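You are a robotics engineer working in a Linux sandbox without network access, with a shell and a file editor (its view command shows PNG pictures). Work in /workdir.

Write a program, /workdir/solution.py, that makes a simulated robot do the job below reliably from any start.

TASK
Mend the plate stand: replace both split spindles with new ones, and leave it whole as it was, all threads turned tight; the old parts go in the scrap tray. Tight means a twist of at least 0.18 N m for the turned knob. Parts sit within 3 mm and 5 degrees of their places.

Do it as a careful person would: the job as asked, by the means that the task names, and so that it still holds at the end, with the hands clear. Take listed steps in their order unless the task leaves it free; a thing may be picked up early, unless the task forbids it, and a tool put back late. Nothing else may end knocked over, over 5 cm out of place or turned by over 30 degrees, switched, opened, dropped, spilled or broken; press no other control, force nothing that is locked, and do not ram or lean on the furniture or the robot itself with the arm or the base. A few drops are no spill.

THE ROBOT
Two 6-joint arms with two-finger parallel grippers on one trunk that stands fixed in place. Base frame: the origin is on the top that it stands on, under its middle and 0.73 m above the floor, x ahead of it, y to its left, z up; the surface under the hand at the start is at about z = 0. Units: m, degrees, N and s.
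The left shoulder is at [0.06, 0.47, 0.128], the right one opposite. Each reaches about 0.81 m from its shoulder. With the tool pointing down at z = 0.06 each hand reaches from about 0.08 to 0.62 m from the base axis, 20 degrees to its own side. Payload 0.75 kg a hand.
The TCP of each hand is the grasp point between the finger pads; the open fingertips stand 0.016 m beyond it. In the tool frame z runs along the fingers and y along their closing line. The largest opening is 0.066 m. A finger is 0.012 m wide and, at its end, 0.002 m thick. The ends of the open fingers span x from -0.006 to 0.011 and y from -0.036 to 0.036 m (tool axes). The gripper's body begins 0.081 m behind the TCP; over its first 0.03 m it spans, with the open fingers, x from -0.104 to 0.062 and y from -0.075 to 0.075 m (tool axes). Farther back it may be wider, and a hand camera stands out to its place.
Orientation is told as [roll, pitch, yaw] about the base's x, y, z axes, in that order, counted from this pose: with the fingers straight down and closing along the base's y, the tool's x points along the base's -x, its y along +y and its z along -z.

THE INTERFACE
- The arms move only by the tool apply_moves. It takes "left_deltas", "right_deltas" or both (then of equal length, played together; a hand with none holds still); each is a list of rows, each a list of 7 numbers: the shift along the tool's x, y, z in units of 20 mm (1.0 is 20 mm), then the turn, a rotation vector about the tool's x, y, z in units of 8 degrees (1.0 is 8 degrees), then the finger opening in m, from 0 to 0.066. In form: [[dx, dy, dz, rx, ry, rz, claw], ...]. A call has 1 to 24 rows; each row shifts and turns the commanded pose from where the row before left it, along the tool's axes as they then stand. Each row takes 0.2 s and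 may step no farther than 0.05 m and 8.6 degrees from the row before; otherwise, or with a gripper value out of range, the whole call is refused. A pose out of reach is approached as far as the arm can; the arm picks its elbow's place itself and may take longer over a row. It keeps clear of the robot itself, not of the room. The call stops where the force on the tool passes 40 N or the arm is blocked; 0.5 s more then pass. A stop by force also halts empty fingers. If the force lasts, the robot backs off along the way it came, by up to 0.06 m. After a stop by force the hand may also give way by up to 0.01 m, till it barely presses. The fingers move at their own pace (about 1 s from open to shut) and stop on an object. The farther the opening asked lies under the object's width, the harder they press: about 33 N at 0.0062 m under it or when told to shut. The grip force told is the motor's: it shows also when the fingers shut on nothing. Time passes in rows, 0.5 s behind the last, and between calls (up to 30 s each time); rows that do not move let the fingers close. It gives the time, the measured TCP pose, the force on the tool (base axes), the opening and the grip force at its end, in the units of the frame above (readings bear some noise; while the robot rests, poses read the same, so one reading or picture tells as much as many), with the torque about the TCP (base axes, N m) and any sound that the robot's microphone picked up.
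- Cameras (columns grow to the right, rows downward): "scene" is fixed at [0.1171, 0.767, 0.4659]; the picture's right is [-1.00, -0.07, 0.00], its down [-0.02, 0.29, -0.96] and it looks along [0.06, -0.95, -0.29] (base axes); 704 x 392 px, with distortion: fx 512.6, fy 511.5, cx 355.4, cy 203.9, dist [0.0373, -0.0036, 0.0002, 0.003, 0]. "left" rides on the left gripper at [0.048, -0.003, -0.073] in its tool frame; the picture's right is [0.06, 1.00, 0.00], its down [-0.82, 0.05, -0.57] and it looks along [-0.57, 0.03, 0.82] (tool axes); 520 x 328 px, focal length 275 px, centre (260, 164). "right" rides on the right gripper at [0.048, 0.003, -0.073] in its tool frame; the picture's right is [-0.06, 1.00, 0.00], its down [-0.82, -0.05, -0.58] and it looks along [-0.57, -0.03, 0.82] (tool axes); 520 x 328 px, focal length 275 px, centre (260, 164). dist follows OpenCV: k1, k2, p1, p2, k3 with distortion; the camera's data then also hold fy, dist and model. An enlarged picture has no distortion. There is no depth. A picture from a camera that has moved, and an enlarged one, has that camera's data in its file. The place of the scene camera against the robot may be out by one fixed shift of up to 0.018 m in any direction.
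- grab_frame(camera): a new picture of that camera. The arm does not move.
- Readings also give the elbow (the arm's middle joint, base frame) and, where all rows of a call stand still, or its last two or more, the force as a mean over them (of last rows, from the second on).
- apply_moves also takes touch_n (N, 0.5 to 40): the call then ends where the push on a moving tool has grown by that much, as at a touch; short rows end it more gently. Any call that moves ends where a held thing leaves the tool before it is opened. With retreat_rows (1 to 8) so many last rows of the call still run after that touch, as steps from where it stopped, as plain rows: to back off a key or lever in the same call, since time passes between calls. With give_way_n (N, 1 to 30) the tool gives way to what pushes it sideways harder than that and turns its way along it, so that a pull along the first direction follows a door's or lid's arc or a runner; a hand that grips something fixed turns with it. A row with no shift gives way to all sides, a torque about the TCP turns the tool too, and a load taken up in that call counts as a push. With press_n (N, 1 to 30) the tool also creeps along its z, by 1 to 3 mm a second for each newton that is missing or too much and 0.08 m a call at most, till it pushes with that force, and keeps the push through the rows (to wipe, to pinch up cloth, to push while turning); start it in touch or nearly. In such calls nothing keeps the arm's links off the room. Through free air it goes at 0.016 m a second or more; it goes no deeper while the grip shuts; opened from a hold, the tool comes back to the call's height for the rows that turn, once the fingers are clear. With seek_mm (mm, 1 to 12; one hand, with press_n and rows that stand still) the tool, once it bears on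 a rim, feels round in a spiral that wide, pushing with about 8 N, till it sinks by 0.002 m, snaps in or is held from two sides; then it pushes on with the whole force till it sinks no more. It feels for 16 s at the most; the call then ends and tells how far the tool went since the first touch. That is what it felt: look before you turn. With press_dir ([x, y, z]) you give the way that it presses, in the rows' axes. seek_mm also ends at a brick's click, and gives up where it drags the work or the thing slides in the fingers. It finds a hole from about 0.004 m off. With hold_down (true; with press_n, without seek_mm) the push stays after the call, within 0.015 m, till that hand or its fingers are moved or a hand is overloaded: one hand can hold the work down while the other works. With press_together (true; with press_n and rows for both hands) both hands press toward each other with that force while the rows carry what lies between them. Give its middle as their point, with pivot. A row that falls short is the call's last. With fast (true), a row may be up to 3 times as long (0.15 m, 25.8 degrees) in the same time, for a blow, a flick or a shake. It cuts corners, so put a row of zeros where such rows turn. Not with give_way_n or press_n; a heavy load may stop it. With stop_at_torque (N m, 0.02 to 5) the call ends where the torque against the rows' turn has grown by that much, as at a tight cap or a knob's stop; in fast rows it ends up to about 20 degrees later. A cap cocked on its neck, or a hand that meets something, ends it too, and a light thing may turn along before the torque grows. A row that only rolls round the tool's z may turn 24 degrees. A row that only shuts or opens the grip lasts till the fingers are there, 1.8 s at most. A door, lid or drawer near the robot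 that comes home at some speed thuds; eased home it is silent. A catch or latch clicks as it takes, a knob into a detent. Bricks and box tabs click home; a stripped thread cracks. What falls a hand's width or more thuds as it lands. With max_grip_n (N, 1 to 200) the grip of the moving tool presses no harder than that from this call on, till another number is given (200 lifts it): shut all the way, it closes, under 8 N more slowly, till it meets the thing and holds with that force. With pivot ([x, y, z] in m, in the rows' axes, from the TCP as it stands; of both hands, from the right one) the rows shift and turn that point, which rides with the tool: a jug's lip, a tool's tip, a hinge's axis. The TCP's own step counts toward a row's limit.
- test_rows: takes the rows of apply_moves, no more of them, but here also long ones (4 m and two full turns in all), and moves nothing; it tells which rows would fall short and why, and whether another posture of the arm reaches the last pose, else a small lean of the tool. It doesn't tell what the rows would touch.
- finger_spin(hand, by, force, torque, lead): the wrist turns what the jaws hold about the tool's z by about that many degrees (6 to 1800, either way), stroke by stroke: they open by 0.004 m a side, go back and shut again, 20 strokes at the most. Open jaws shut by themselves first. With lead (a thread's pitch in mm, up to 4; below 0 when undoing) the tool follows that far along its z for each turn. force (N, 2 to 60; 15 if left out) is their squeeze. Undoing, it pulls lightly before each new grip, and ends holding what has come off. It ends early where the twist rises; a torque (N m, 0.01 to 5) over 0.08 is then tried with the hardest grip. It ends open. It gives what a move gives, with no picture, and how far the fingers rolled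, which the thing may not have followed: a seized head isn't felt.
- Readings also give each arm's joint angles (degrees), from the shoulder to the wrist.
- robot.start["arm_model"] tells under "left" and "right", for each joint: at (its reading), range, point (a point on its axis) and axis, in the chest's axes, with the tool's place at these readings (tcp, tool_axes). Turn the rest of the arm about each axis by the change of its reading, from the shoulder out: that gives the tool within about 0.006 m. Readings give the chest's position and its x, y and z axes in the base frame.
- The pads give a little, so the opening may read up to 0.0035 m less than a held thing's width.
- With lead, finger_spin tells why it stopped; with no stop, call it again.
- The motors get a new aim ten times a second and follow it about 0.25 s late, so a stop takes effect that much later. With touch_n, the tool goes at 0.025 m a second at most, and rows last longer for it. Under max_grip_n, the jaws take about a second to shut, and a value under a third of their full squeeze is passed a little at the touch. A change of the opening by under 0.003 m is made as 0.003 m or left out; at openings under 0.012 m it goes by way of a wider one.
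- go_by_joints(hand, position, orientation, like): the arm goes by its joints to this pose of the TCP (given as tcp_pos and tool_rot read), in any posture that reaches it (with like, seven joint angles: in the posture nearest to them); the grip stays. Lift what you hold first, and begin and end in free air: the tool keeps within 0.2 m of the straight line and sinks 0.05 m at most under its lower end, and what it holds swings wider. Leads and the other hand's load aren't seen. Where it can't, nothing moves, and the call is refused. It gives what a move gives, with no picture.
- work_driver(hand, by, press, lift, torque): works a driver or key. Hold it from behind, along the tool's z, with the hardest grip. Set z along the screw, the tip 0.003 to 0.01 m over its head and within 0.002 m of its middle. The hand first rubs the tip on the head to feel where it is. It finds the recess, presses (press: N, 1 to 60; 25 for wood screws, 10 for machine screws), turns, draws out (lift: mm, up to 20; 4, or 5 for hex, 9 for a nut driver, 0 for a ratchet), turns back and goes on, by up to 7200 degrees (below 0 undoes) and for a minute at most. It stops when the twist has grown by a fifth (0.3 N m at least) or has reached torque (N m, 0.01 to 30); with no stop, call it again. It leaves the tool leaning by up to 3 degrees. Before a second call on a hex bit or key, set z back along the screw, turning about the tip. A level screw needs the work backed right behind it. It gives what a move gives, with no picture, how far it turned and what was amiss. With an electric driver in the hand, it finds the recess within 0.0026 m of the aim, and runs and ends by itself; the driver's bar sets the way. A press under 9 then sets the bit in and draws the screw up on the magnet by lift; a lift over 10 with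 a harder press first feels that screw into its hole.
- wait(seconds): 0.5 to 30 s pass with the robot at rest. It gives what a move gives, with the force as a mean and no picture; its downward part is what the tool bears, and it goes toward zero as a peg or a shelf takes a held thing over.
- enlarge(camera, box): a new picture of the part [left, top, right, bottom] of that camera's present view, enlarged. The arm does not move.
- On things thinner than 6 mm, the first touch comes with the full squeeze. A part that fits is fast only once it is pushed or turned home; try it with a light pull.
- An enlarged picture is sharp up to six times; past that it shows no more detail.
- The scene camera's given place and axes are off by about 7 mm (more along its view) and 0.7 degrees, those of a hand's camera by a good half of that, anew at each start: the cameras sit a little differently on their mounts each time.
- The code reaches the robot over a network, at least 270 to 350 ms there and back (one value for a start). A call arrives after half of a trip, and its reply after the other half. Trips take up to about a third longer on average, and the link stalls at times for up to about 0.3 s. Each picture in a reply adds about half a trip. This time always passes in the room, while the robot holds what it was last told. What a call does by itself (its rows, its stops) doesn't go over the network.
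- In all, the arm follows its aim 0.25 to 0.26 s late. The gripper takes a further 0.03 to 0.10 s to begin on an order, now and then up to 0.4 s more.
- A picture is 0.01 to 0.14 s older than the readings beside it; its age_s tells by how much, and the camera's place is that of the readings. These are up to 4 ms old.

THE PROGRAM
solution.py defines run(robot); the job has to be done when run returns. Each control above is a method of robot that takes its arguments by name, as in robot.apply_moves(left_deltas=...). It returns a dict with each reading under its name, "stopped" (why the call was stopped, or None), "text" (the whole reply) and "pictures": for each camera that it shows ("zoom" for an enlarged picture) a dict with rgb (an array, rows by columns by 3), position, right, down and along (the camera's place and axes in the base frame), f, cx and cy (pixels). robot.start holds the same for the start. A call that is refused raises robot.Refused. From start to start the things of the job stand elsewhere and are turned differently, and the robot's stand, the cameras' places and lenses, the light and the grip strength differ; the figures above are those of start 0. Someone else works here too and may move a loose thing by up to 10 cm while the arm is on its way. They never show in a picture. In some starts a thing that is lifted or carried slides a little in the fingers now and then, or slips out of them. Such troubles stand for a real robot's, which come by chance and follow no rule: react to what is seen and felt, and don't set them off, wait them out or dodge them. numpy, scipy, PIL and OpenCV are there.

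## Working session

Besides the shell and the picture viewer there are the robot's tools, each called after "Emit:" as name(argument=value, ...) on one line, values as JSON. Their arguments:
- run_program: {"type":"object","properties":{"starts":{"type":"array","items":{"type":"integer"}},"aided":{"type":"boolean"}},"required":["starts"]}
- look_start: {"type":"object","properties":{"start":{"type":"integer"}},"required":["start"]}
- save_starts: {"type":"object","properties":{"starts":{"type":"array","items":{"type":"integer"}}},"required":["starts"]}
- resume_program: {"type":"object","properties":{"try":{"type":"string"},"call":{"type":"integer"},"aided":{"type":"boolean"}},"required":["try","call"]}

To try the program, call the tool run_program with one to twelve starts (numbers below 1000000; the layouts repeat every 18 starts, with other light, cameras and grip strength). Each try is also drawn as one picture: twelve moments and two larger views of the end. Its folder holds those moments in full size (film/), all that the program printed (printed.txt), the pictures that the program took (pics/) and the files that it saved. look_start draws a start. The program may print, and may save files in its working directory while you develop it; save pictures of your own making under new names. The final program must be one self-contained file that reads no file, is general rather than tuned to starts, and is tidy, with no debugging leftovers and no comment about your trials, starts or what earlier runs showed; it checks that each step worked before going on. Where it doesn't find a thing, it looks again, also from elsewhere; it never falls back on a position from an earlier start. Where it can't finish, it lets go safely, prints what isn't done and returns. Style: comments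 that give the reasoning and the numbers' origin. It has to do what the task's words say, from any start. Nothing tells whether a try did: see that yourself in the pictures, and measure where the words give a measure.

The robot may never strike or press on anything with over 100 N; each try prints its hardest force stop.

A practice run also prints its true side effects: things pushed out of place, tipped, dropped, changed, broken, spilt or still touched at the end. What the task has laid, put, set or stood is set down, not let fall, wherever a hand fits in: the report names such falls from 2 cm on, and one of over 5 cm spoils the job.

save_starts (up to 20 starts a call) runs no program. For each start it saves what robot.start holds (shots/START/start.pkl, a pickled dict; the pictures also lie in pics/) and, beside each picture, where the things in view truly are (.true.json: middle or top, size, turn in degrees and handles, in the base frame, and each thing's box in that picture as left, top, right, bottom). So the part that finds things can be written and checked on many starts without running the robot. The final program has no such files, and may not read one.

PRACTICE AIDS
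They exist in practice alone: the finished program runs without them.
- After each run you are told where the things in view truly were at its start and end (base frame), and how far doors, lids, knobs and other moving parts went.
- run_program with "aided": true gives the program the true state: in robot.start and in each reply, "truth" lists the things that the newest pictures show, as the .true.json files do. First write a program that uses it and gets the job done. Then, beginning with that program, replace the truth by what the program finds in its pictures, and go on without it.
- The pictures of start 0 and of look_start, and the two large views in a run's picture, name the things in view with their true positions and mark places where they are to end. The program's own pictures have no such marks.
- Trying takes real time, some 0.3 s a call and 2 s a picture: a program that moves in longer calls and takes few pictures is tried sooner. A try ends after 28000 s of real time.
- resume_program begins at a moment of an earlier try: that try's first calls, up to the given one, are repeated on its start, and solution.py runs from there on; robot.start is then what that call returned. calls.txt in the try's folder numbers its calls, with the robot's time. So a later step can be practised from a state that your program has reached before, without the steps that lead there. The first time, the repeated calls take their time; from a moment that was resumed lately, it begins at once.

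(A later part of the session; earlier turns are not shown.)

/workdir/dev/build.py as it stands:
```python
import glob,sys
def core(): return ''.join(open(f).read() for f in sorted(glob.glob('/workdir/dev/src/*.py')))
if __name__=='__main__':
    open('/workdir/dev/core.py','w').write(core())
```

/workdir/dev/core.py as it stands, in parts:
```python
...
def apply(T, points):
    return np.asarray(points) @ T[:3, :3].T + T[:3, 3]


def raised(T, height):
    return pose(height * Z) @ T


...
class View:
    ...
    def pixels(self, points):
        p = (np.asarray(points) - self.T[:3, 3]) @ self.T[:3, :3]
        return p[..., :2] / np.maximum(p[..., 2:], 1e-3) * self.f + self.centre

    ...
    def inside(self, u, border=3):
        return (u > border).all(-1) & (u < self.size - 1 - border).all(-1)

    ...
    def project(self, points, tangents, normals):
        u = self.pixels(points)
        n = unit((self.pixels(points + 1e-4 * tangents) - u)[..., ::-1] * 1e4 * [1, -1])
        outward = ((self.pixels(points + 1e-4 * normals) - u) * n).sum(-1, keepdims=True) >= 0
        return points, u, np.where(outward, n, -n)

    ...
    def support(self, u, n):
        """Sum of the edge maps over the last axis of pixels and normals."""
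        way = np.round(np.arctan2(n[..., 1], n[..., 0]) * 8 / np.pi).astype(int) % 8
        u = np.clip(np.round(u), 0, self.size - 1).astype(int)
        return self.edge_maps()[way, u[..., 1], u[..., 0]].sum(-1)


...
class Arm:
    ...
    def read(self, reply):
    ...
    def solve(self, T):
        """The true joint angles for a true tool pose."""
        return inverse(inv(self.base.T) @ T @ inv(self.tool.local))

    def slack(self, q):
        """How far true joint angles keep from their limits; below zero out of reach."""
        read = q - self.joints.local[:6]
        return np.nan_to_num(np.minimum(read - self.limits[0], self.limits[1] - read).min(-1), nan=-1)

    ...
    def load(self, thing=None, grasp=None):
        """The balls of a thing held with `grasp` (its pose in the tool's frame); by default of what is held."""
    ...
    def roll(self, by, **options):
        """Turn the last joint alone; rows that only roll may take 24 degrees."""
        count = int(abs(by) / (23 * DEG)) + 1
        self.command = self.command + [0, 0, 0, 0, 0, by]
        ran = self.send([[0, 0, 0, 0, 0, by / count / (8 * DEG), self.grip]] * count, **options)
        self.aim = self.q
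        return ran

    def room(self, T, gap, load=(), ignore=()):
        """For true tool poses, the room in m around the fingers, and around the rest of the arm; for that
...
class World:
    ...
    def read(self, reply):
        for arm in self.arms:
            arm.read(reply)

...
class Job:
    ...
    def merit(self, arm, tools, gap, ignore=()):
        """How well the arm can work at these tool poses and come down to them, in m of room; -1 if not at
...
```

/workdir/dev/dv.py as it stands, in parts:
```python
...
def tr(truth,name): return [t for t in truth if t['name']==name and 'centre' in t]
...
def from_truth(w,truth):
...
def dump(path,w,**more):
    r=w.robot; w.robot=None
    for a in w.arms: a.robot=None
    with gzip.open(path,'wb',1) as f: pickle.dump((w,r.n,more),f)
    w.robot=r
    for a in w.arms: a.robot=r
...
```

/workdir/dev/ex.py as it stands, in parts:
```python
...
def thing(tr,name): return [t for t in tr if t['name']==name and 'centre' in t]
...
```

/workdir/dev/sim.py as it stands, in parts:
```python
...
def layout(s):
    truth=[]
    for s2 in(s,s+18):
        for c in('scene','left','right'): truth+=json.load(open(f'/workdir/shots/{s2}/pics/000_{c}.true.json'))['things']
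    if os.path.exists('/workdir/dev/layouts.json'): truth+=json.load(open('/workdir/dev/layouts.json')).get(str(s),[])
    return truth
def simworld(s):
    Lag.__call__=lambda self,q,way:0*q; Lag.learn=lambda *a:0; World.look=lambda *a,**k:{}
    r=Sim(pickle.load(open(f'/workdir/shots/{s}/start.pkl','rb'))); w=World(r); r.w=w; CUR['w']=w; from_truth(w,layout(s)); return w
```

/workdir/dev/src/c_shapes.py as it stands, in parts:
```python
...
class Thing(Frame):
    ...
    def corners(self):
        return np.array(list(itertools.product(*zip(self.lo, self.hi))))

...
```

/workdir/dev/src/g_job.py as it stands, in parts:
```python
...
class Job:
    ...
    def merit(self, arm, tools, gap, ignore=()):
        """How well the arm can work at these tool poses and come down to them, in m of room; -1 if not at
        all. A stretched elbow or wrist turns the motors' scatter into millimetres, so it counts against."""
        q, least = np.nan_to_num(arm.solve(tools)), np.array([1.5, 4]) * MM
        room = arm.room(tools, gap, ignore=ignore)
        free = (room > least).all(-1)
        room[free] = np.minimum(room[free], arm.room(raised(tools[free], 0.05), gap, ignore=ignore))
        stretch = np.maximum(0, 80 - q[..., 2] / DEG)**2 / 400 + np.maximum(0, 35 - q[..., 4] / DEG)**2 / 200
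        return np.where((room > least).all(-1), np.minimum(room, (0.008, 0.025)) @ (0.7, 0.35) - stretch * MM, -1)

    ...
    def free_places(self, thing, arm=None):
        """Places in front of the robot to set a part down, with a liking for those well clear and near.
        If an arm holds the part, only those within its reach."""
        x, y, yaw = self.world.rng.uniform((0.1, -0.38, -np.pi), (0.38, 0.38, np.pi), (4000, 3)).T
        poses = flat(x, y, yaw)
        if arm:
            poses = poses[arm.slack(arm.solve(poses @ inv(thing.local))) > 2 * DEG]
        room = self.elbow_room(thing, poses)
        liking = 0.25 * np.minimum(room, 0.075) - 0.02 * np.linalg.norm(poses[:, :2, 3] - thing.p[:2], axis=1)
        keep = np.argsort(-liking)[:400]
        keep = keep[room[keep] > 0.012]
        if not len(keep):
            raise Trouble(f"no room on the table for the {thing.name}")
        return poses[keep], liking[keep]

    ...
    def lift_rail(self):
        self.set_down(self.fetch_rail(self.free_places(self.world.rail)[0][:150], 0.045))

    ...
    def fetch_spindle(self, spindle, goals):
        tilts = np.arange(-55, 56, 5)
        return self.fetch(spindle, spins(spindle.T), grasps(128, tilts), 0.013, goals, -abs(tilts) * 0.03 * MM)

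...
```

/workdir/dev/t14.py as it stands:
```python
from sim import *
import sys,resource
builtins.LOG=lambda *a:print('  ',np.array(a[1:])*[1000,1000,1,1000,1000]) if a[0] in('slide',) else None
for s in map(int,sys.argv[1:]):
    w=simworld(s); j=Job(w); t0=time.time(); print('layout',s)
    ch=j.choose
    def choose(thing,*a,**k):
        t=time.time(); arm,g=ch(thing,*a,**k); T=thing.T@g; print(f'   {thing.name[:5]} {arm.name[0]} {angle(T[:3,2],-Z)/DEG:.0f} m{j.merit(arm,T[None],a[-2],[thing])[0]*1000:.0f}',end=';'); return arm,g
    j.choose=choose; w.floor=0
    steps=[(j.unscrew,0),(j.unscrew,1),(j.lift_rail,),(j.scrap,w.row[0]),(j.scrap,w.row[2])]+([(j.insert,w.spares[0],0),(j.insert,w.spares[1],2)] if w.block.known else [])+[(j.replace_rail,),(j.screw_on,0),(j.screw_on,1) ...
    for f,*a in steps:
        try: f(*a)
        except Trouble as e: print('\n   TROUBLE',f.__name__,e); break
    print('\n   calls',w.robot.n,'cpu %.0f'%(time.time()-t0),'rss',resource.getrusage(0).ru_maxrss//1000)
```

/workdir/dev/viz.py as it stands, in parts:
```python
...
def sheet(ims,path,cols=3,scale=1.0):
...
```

View /workdir/pics/a.jpg

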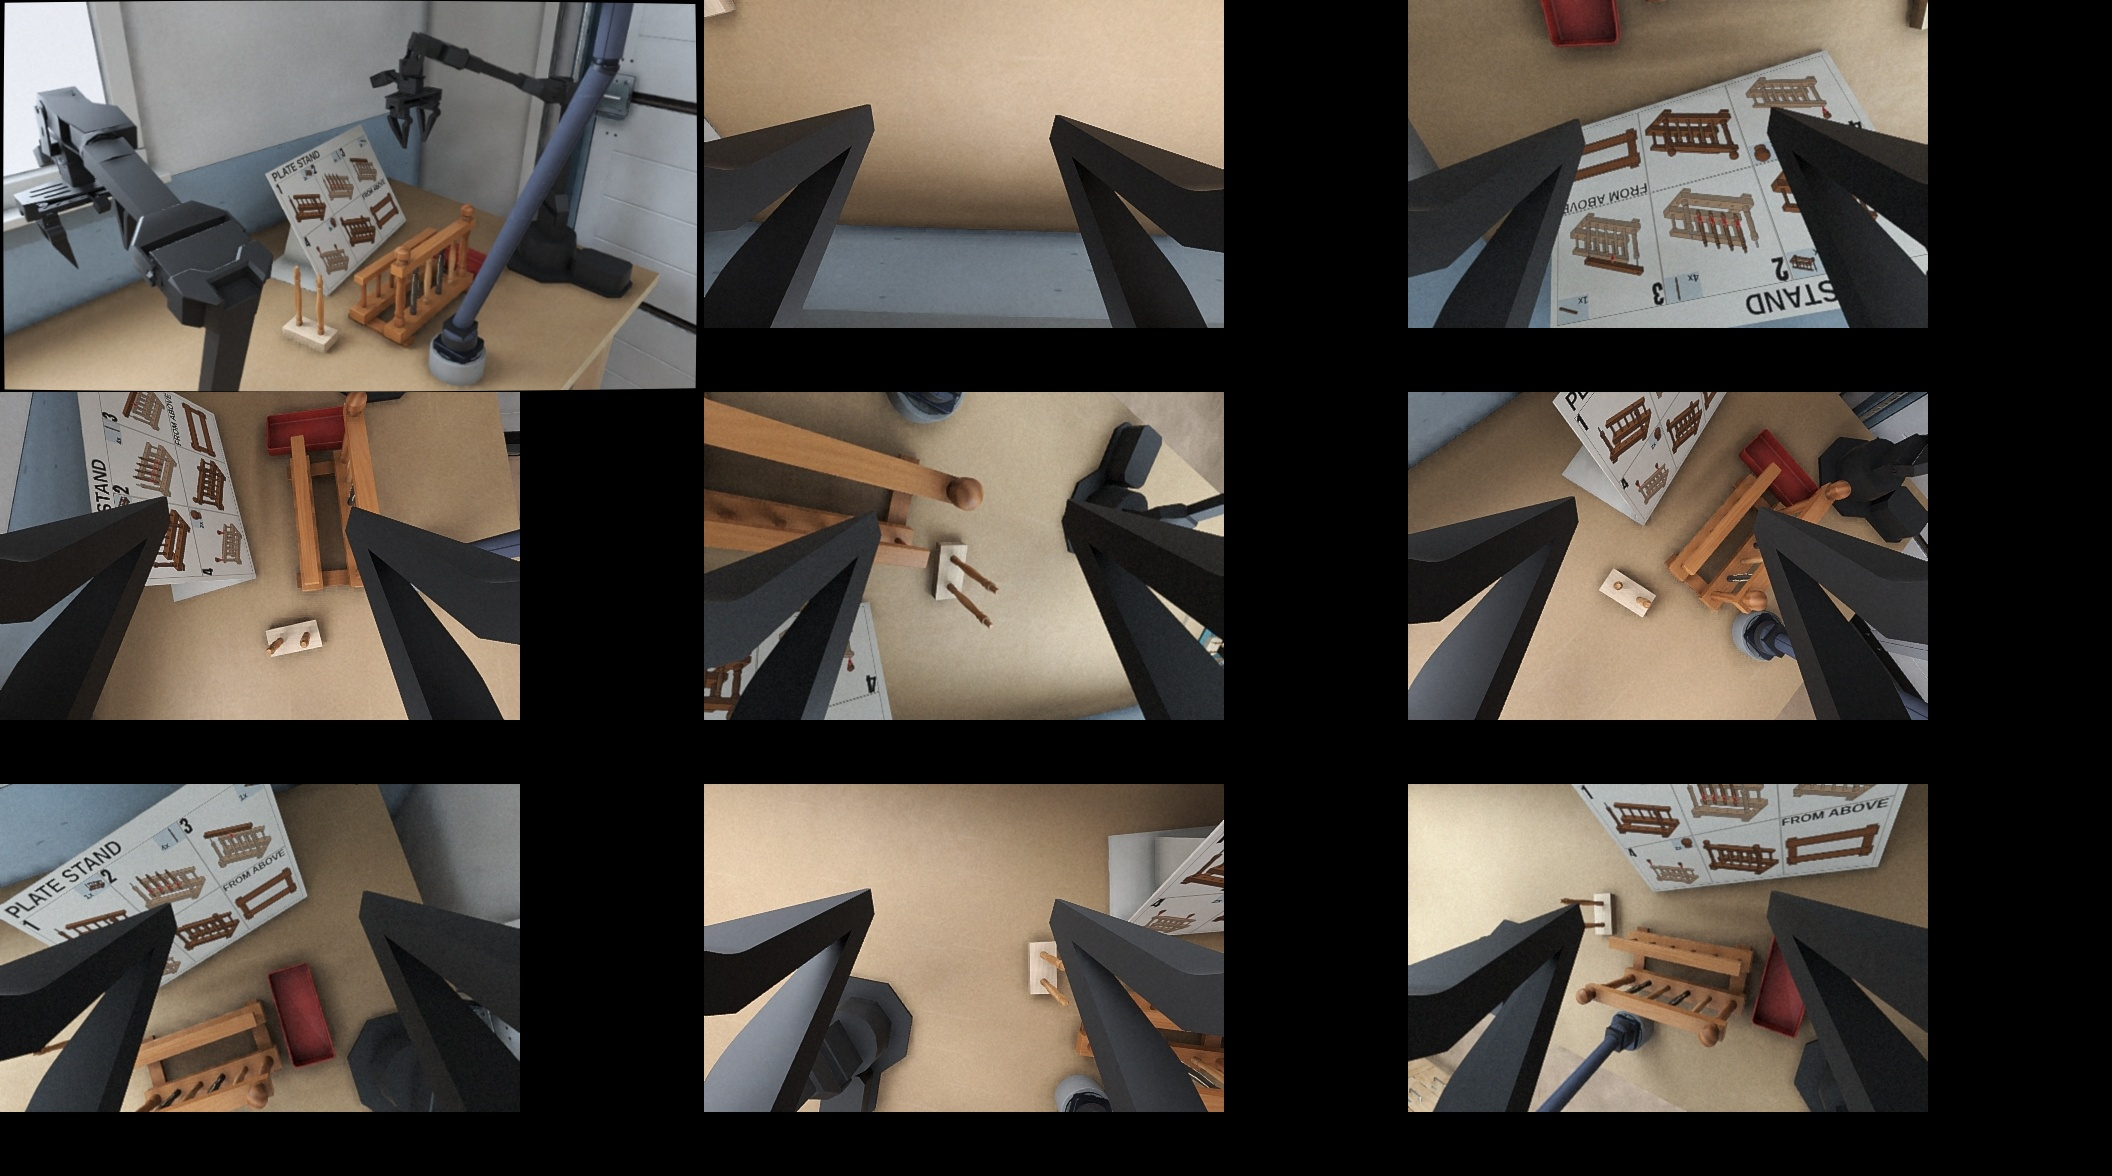

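View /workdir/pics/b.jpg

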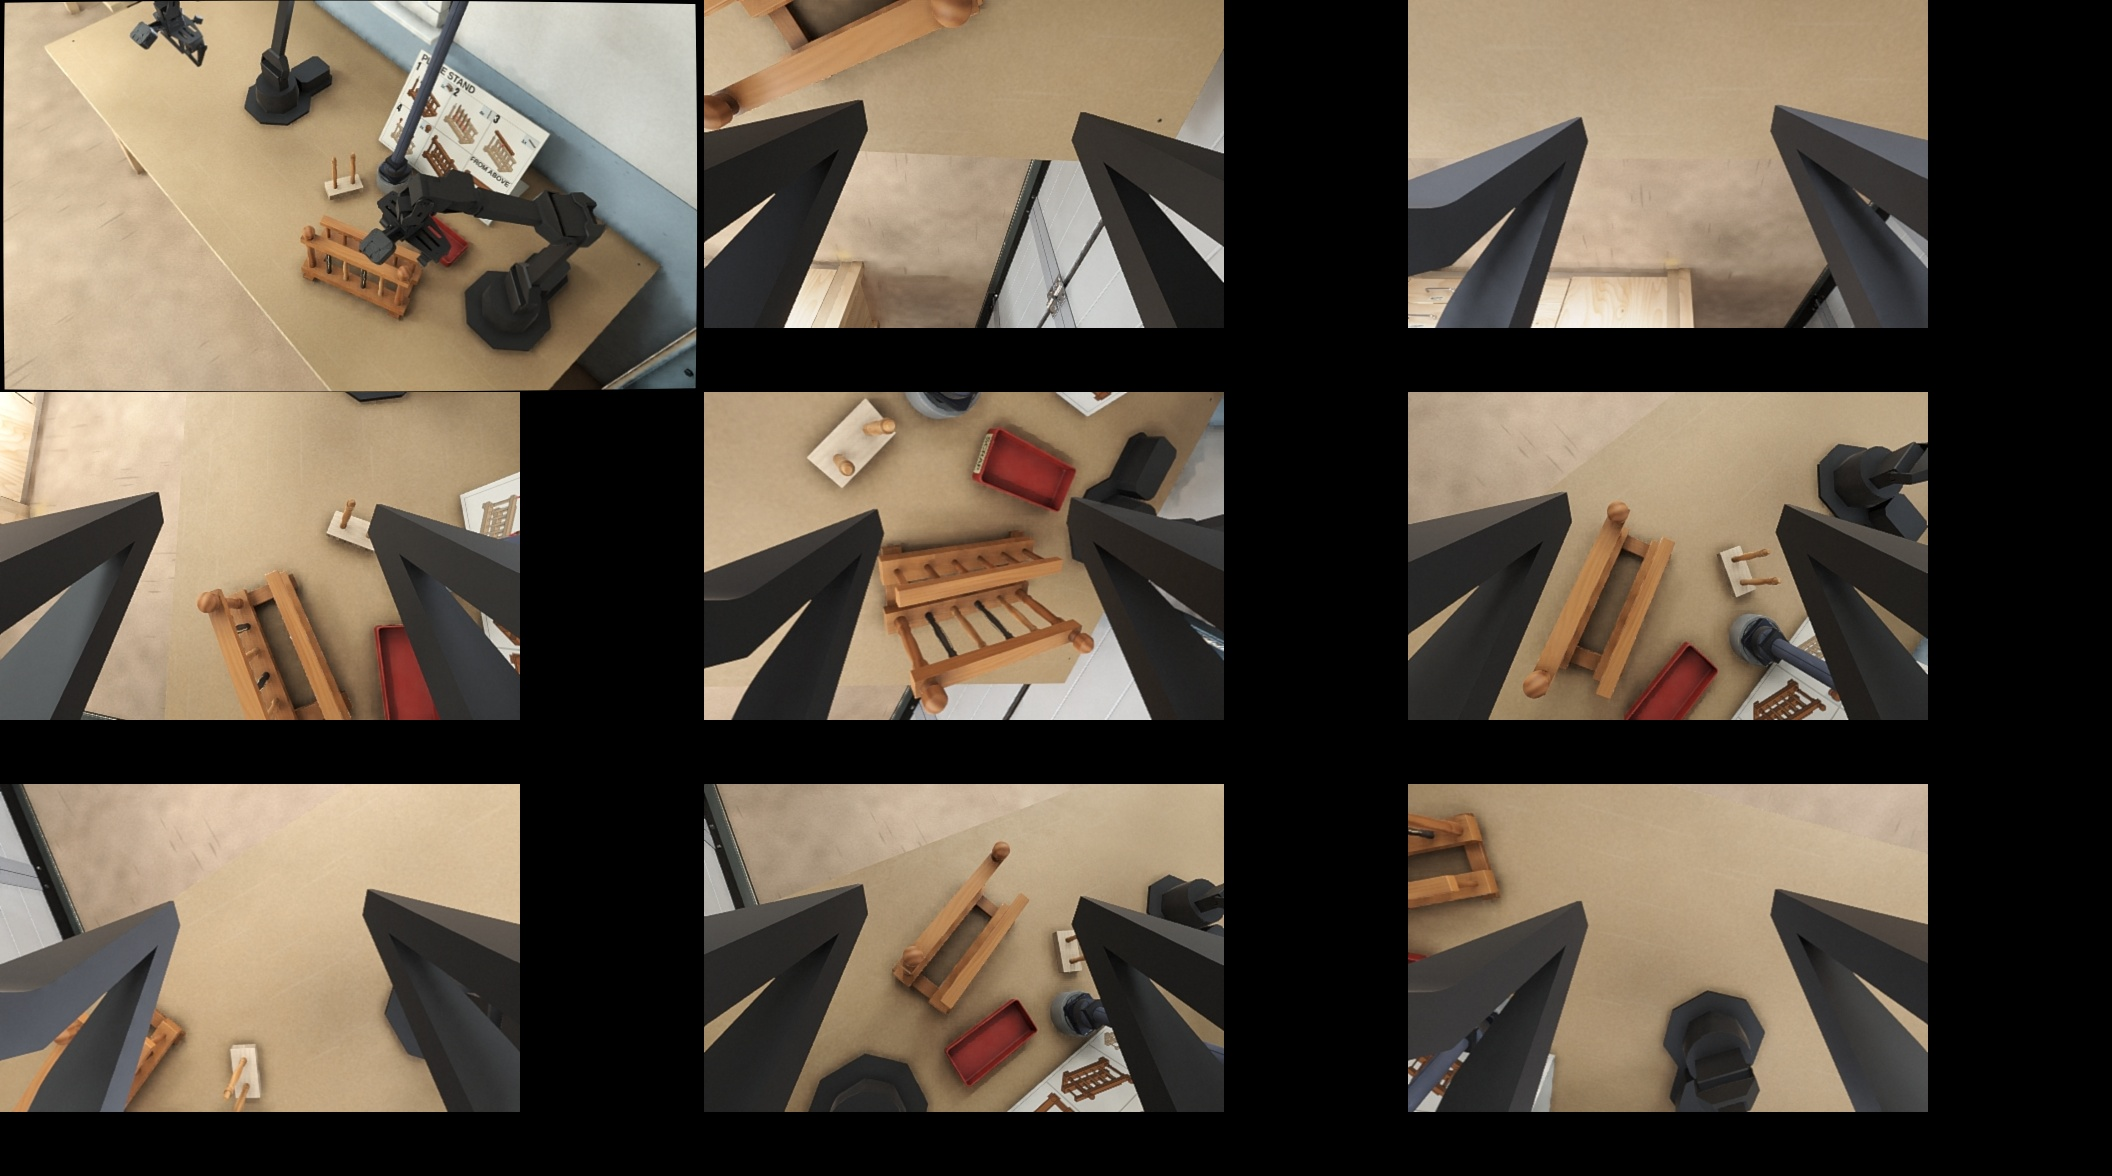

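```bash
cd /workdir/dev; python3 - <<'E'
import re
p='src/g_job.py'; s=open(p).read()
s=s.replace("raised(tools[free], 0.05)","raised(tools[free], 0.06)")
s=s.replace("""        keep = np.argsort(-liking)[:400]
        keep = keep[room[keep] > 0.012]
""","""        keep = np.argsort(-liking if arm else -np.minimum(room, 0.025), kind="stable")[:400]
        keep = keep[room[keep] > 0.012]
""")
s=s.replace("self.free_places(self.world.rail)[0][:150]","self.free_places(self.world.rail)[0]")
s=s.replace("tilts = np.arange(-55, 56, 5)","tilts = np.arange(-85, 86, 5)")
open(p,'w').write(s)
E
python3 build.py; (python3 t14.py 2 3 5 > /tmp/a.txt 2>&1 &  python3 t14.py 8 9 > /tmp/b.txt 2>&1; wait); cat /tmp/a.txt /tmp/b.txt
```

```text
layout 2
   top r l 5 m13;   spind r 40 m9;   spind r 40 m14;
   TROUBLE insert no hand can take the new spindle where it has to go

   calls 145 cpu 7 rss 110
layout 3
   [ 31.28  12.21 -12.    79.23  71.73]
   top r l 30 m10;
   TROUBLE scrap no hand can take the spindle where it has to go

   calls 128 cpu 4 rss 115
layout 5
   top r l 30 m14;   spind l 65 m14;   spind l 75 m14;   new s l 30 m14;   new s l 40 m14;   top r l 30 m7;   knob l 0 m13;   knob l 0 m8;
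   calls 358 cpu 12 rss 119
layout 8
   top r r 0 m14;
   TROUBLE scrap no hand can take the spindle where it has to go

   calls 120 cpu 3 rss 112
layout 9
   top r l 30 m11;
   TROUBLE scrap no hand can take the spindle where it has to go

   calls 116 cpu 3 rss 112
```

```bash
cd /workdir/dev; cat > t18.py <<'E'
from sim import *
import sys
builtins.LOG=lambda *a:None
def plan(w,path):
    im=np.full((500,700,3),255,np.uint8); f=lambda p:(int(350-p[1]*600),int(420-p[0]*600))
    for t in w.known:
        c=apply(t.T,t.corners())[[0,2,6,4]]; cv2.polylines(im,[np.array([f(p) for p in c])],True,(200,60,0) if t is not w.tray else (255,0,0),1)
    for b in w.fixtures[w.fixtures[:,2]<.02]: cv2.circle(im,f(b),int(b[3]*600),(0,0,0),1)
    return im
ims=[]
for s in map(int,sys.argv[1:]):
    w=simworld(s); j=Job(w); w.floor=0
    steps=[(j.unscrew,0),(j.unscrew,1),(j.lift_rail,),(j.scrap,w.row[0]),(j.scrap,w.row[2]),(j.insert,w.spares[0],0),(j.insert,w.spares[1],2)]
    ch=j.choose
    def choose(thing,starts,holds,goals,gap,liking=0):
        try: return ch(thing,starts,holds,goals,gap,liking)
        except Trouble:
            print('layout',s,thing.name,thing.p)
            for arm in w.arms:
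                for nm,P in(('here',starts),('there',goals)):
                    T=P@holds[:,None]
                    print(arm.name,nm,'reach',''.join('#' if x else '.' for x in (arm.slack(arm.solve(T))>0).any(1)),'free',''.join('#' if x else '.' for x in (j.merit(arm,T,gap,[thing])>-1).any(1)))
            raise
    j.choose=choose
    for f,*a in steps:
        try: f(*a)
        except Trouble as e: break
    ims.append(plan(w,''))
sheet(ims,'/workdir/pics/a.jpg',cols=2)
E
python3 t18.py 2 3 8 9
```

```text
layout 2 new spindle [0.   0.14 0.01]
left here reach #########.................######### free ......###.................#........
left there reach ################################### free .........#################.........
right here reach ##................................# free ...................................
right there reach ################################### free ...........#################.......
layout 3 spindle [ 0.18 -0.01  0.02]
left here reach ################################### free ..........#######.########.........
left there reach ................................... free ...................................
right here reach ################################### free ...........#################.......
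right there reach ################################### free #########...................#######
layout 8 spindle [0.28 0.02 0.02]
left here reach ################################### free ........###################........
left there reach ##...............................## free ...................................
right here reach ################################### free .........########.########.........
right there reach ################################### free #########..................########
layout 9 spindle [ 0.18 -0.01  0.02]
left here reach ################################### free ..........###############..........
left there reach ................................... free ...................................
right here reach ################################### free ...........###############.........
right there reach ################################### free ######........................#####
```

View /workdir/pics/a.jpg

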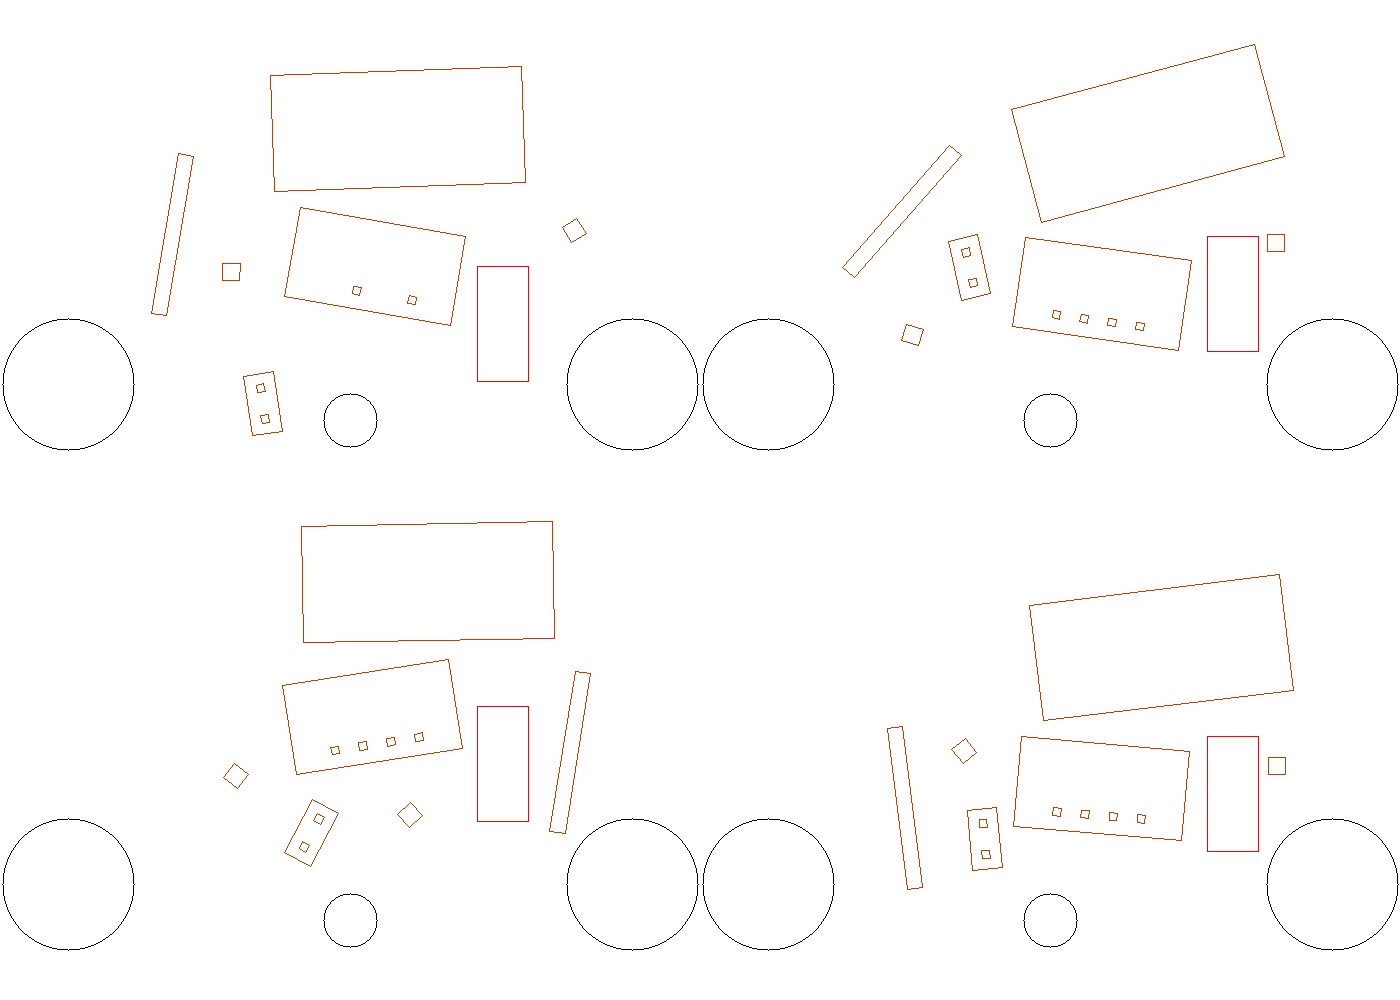

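```bash
cd /workdir/dev; cat > t19.py <<'E'
from sim import *
from scipy.optimize import least_squares
data=[]
for s,ks in((3,(0,3,6,8,7,5)),(9,(0,3,6,7,8)),(17,(0,3,6,7,8)),(5,(0,7))):
    for k in ks:
        w,n,m=load(f'/workdir/runs/038_start{s}/s{k}.gz'); v=m['view']; tru=json.load(open(f'/workdir/runs/038_start{s}/truth.json'))
        from_truth(w,layout(s)); r=w.fit(v,[t for t in w.things if t is not w.leaflet]); print(s,k,[(t.name[:5],n,round(x,2)) for t,(n,x) in r.items() if n>60])
        data.append((v,w.leaflet.T))
print(tr(layout(3),'plate stand leaflet')[0])
def quad(p):
    hw,y0,z0,y1,z1=p; return np.array([(-hw,y0,z0),(hw,y0,z0),(hw,y1,z1),(-hw,y1,z1)])*MM
ims=[]
for v,T in data:
    im=v.rgb.copy()
    for q,c in((quad((210,-97,0,40,265)),(0,255,0)),(quad((210,-97,0,97,0)),(0,0,255))):
        cv2.polylines(im,[np.clip(v.pixels(apply(T,q)),-3000,3000).astype(np.int32)],True,c,1)
    ims.append(im[:392,:704])
sheet(ims[:12],'/workdir/pics/a.jpg',cols=3); pickle.dump(data,open('/tmp/leaf.pkl','wb'))
E
python3 t19.py
```

```text
3 0 [('plate', np.int64(317), np.float64(0.78)), ('top r', np.int64(83), np.float64(0.82))]
3 3 [('plate', np.int64(239), np.float64(0.77)), ('top r', np.int64(61), np.float64(0.74))]
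3 6 [('plate', np.int64(299), np.float64(0.78))]
3 8 [('plate', np.int64(345), np.float64(0.78)), ('top r', np.int64(95), np.float64(0.83))]
3 7 []
3 5 [('plate', np.int64(298), np.float64(0.79))]
9 0 [('plate', np.int64(310), np.float64(0.74)), ('top r', np.int64(85), np.float64(0.79))]
9 3 [('plate', np.int64(293), np.float64(0.79)), ('top r', np.int64(105), np.float64(0.84))]
9 6 [('plate', np.int64(212), np.float64(0.76)), ('top r', np.int64(62), np.float64(0.86)), ('scrap', np.int64(85), np.float64(0.83))]
9 7 [('plate', np.int64(325), np.float64(0.78)), ('top r', np.int64(114), np.float64(0.76)), ('scrap', np.int64(63), np.float64(0.82))]
9 8 [('plate', np.int64(161), np.float64(0.79))]
17 0 [('plate', np.int64(292), np.float64(0.78)), ('top r', np.int64(81), np.float64(0.81)), ('scrap', np.int64(77), np.float64(0.72))]
17 3 [('plate', np.int64(332), np.float64(0.8)), ('top r', np.int64(70), np.float64(0.7))]
17 6 [('plate', np.int64(315), np.float64(0.75))]
17 7 []
17 8 [('plate', np.int64(318), np.float64(0.77)), ('top r', np.int64(92), np.float64(0.82))]
5 0 [('plate', np.int64(198), np.float64(0.75))]
5 7 [('plate', np.int64(286), np.float64(0.78)), ('top r', np.int64(98), np.float64(0.84)), ('scrap', np.int64(78), np.float64(0.76))]
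{'name': 'plate stand leaflet', 'centre': [0.478, -0.163, 0.133], 'size': [0.42, 0.193, 0.265], 'yaw': -75.0, 'tilt': 0, 'foot_top_z': [0.0, 0.265], 'box': [265, 124, 406, 296]}
```

View /workdir/pics/a.jpg

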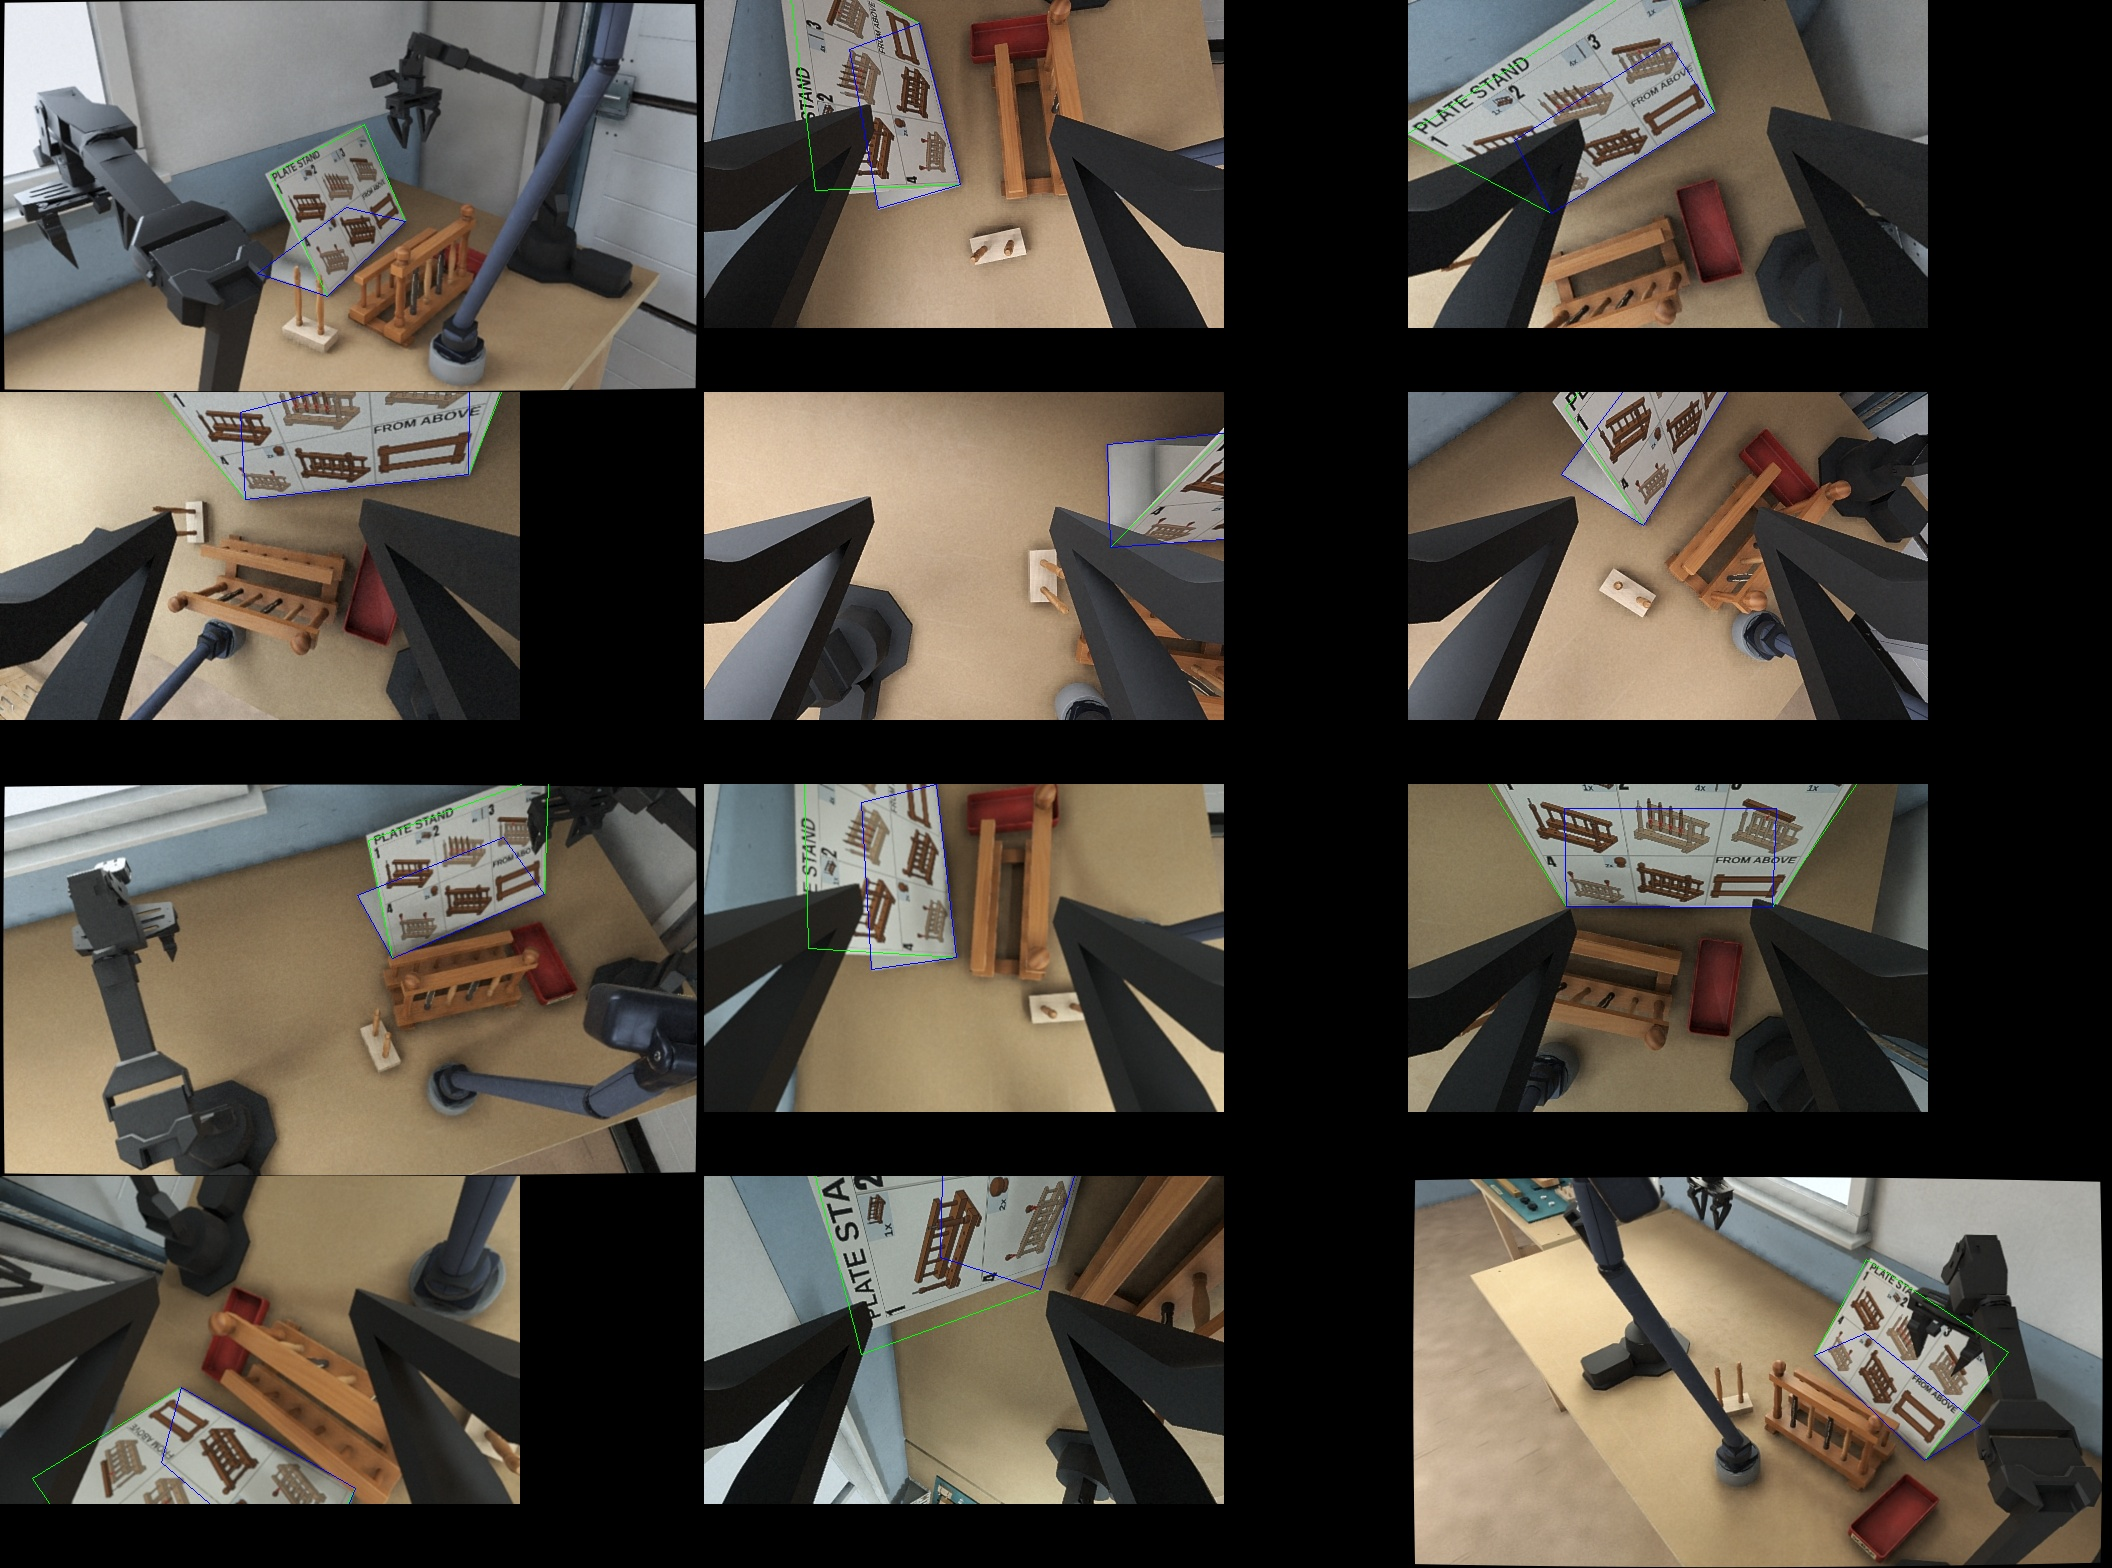

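```bash
cd /workdir/dev; cat > t20.py <<'E'
from sim import *
data=pickle.load(open('/tmp/leaf.pkl','rb'))
def quad(p):
    hw,y0,z0,y1,z1=p; return np.array([(-hw,y0,z0),(hw,y0,z0),(hw,y1,z1),(-hw,y1,z1)])*MM
def score(p):
    q=quad(p); s=0
    for v,T in data:
        for a,b in zip(q,np.roll(q,1,0)):
            P=apply(T,a+np.outer(np.linspace(0,1,60),b-a)); _,u,n=v.project(P,T[:3,:3]@(b-a),Z)
            ok=v.inside(u); s+=v.support(u[ok],n[ok])
    return s
p=np.array([210,-97,2,55,265.])
for it in range(3):
    for i in range(5):
        c=[(score(p+d*np.eye(5)[i]),d) for d in np.arange(-6,7,1)]; p[i]+=max(c)[1]
    print(p,score(p),np.hypot(p[3]-p[1],p[4]-p[2]),np.arctan2(p[4]-p[2],p[3]-p[1])/DEG)
E
python3 t20.py
```

```text
[212. -97.   5.  56. 266.] 734.49207 302.539253651489 59.62087398863166
[211. -97.   5.  55. 266.] 738.6687 302.03476621077914 59.784527400162574
[211. -97.   5.  55. 266.] 738.6687 302.03476621077914 59.784527400162574
```

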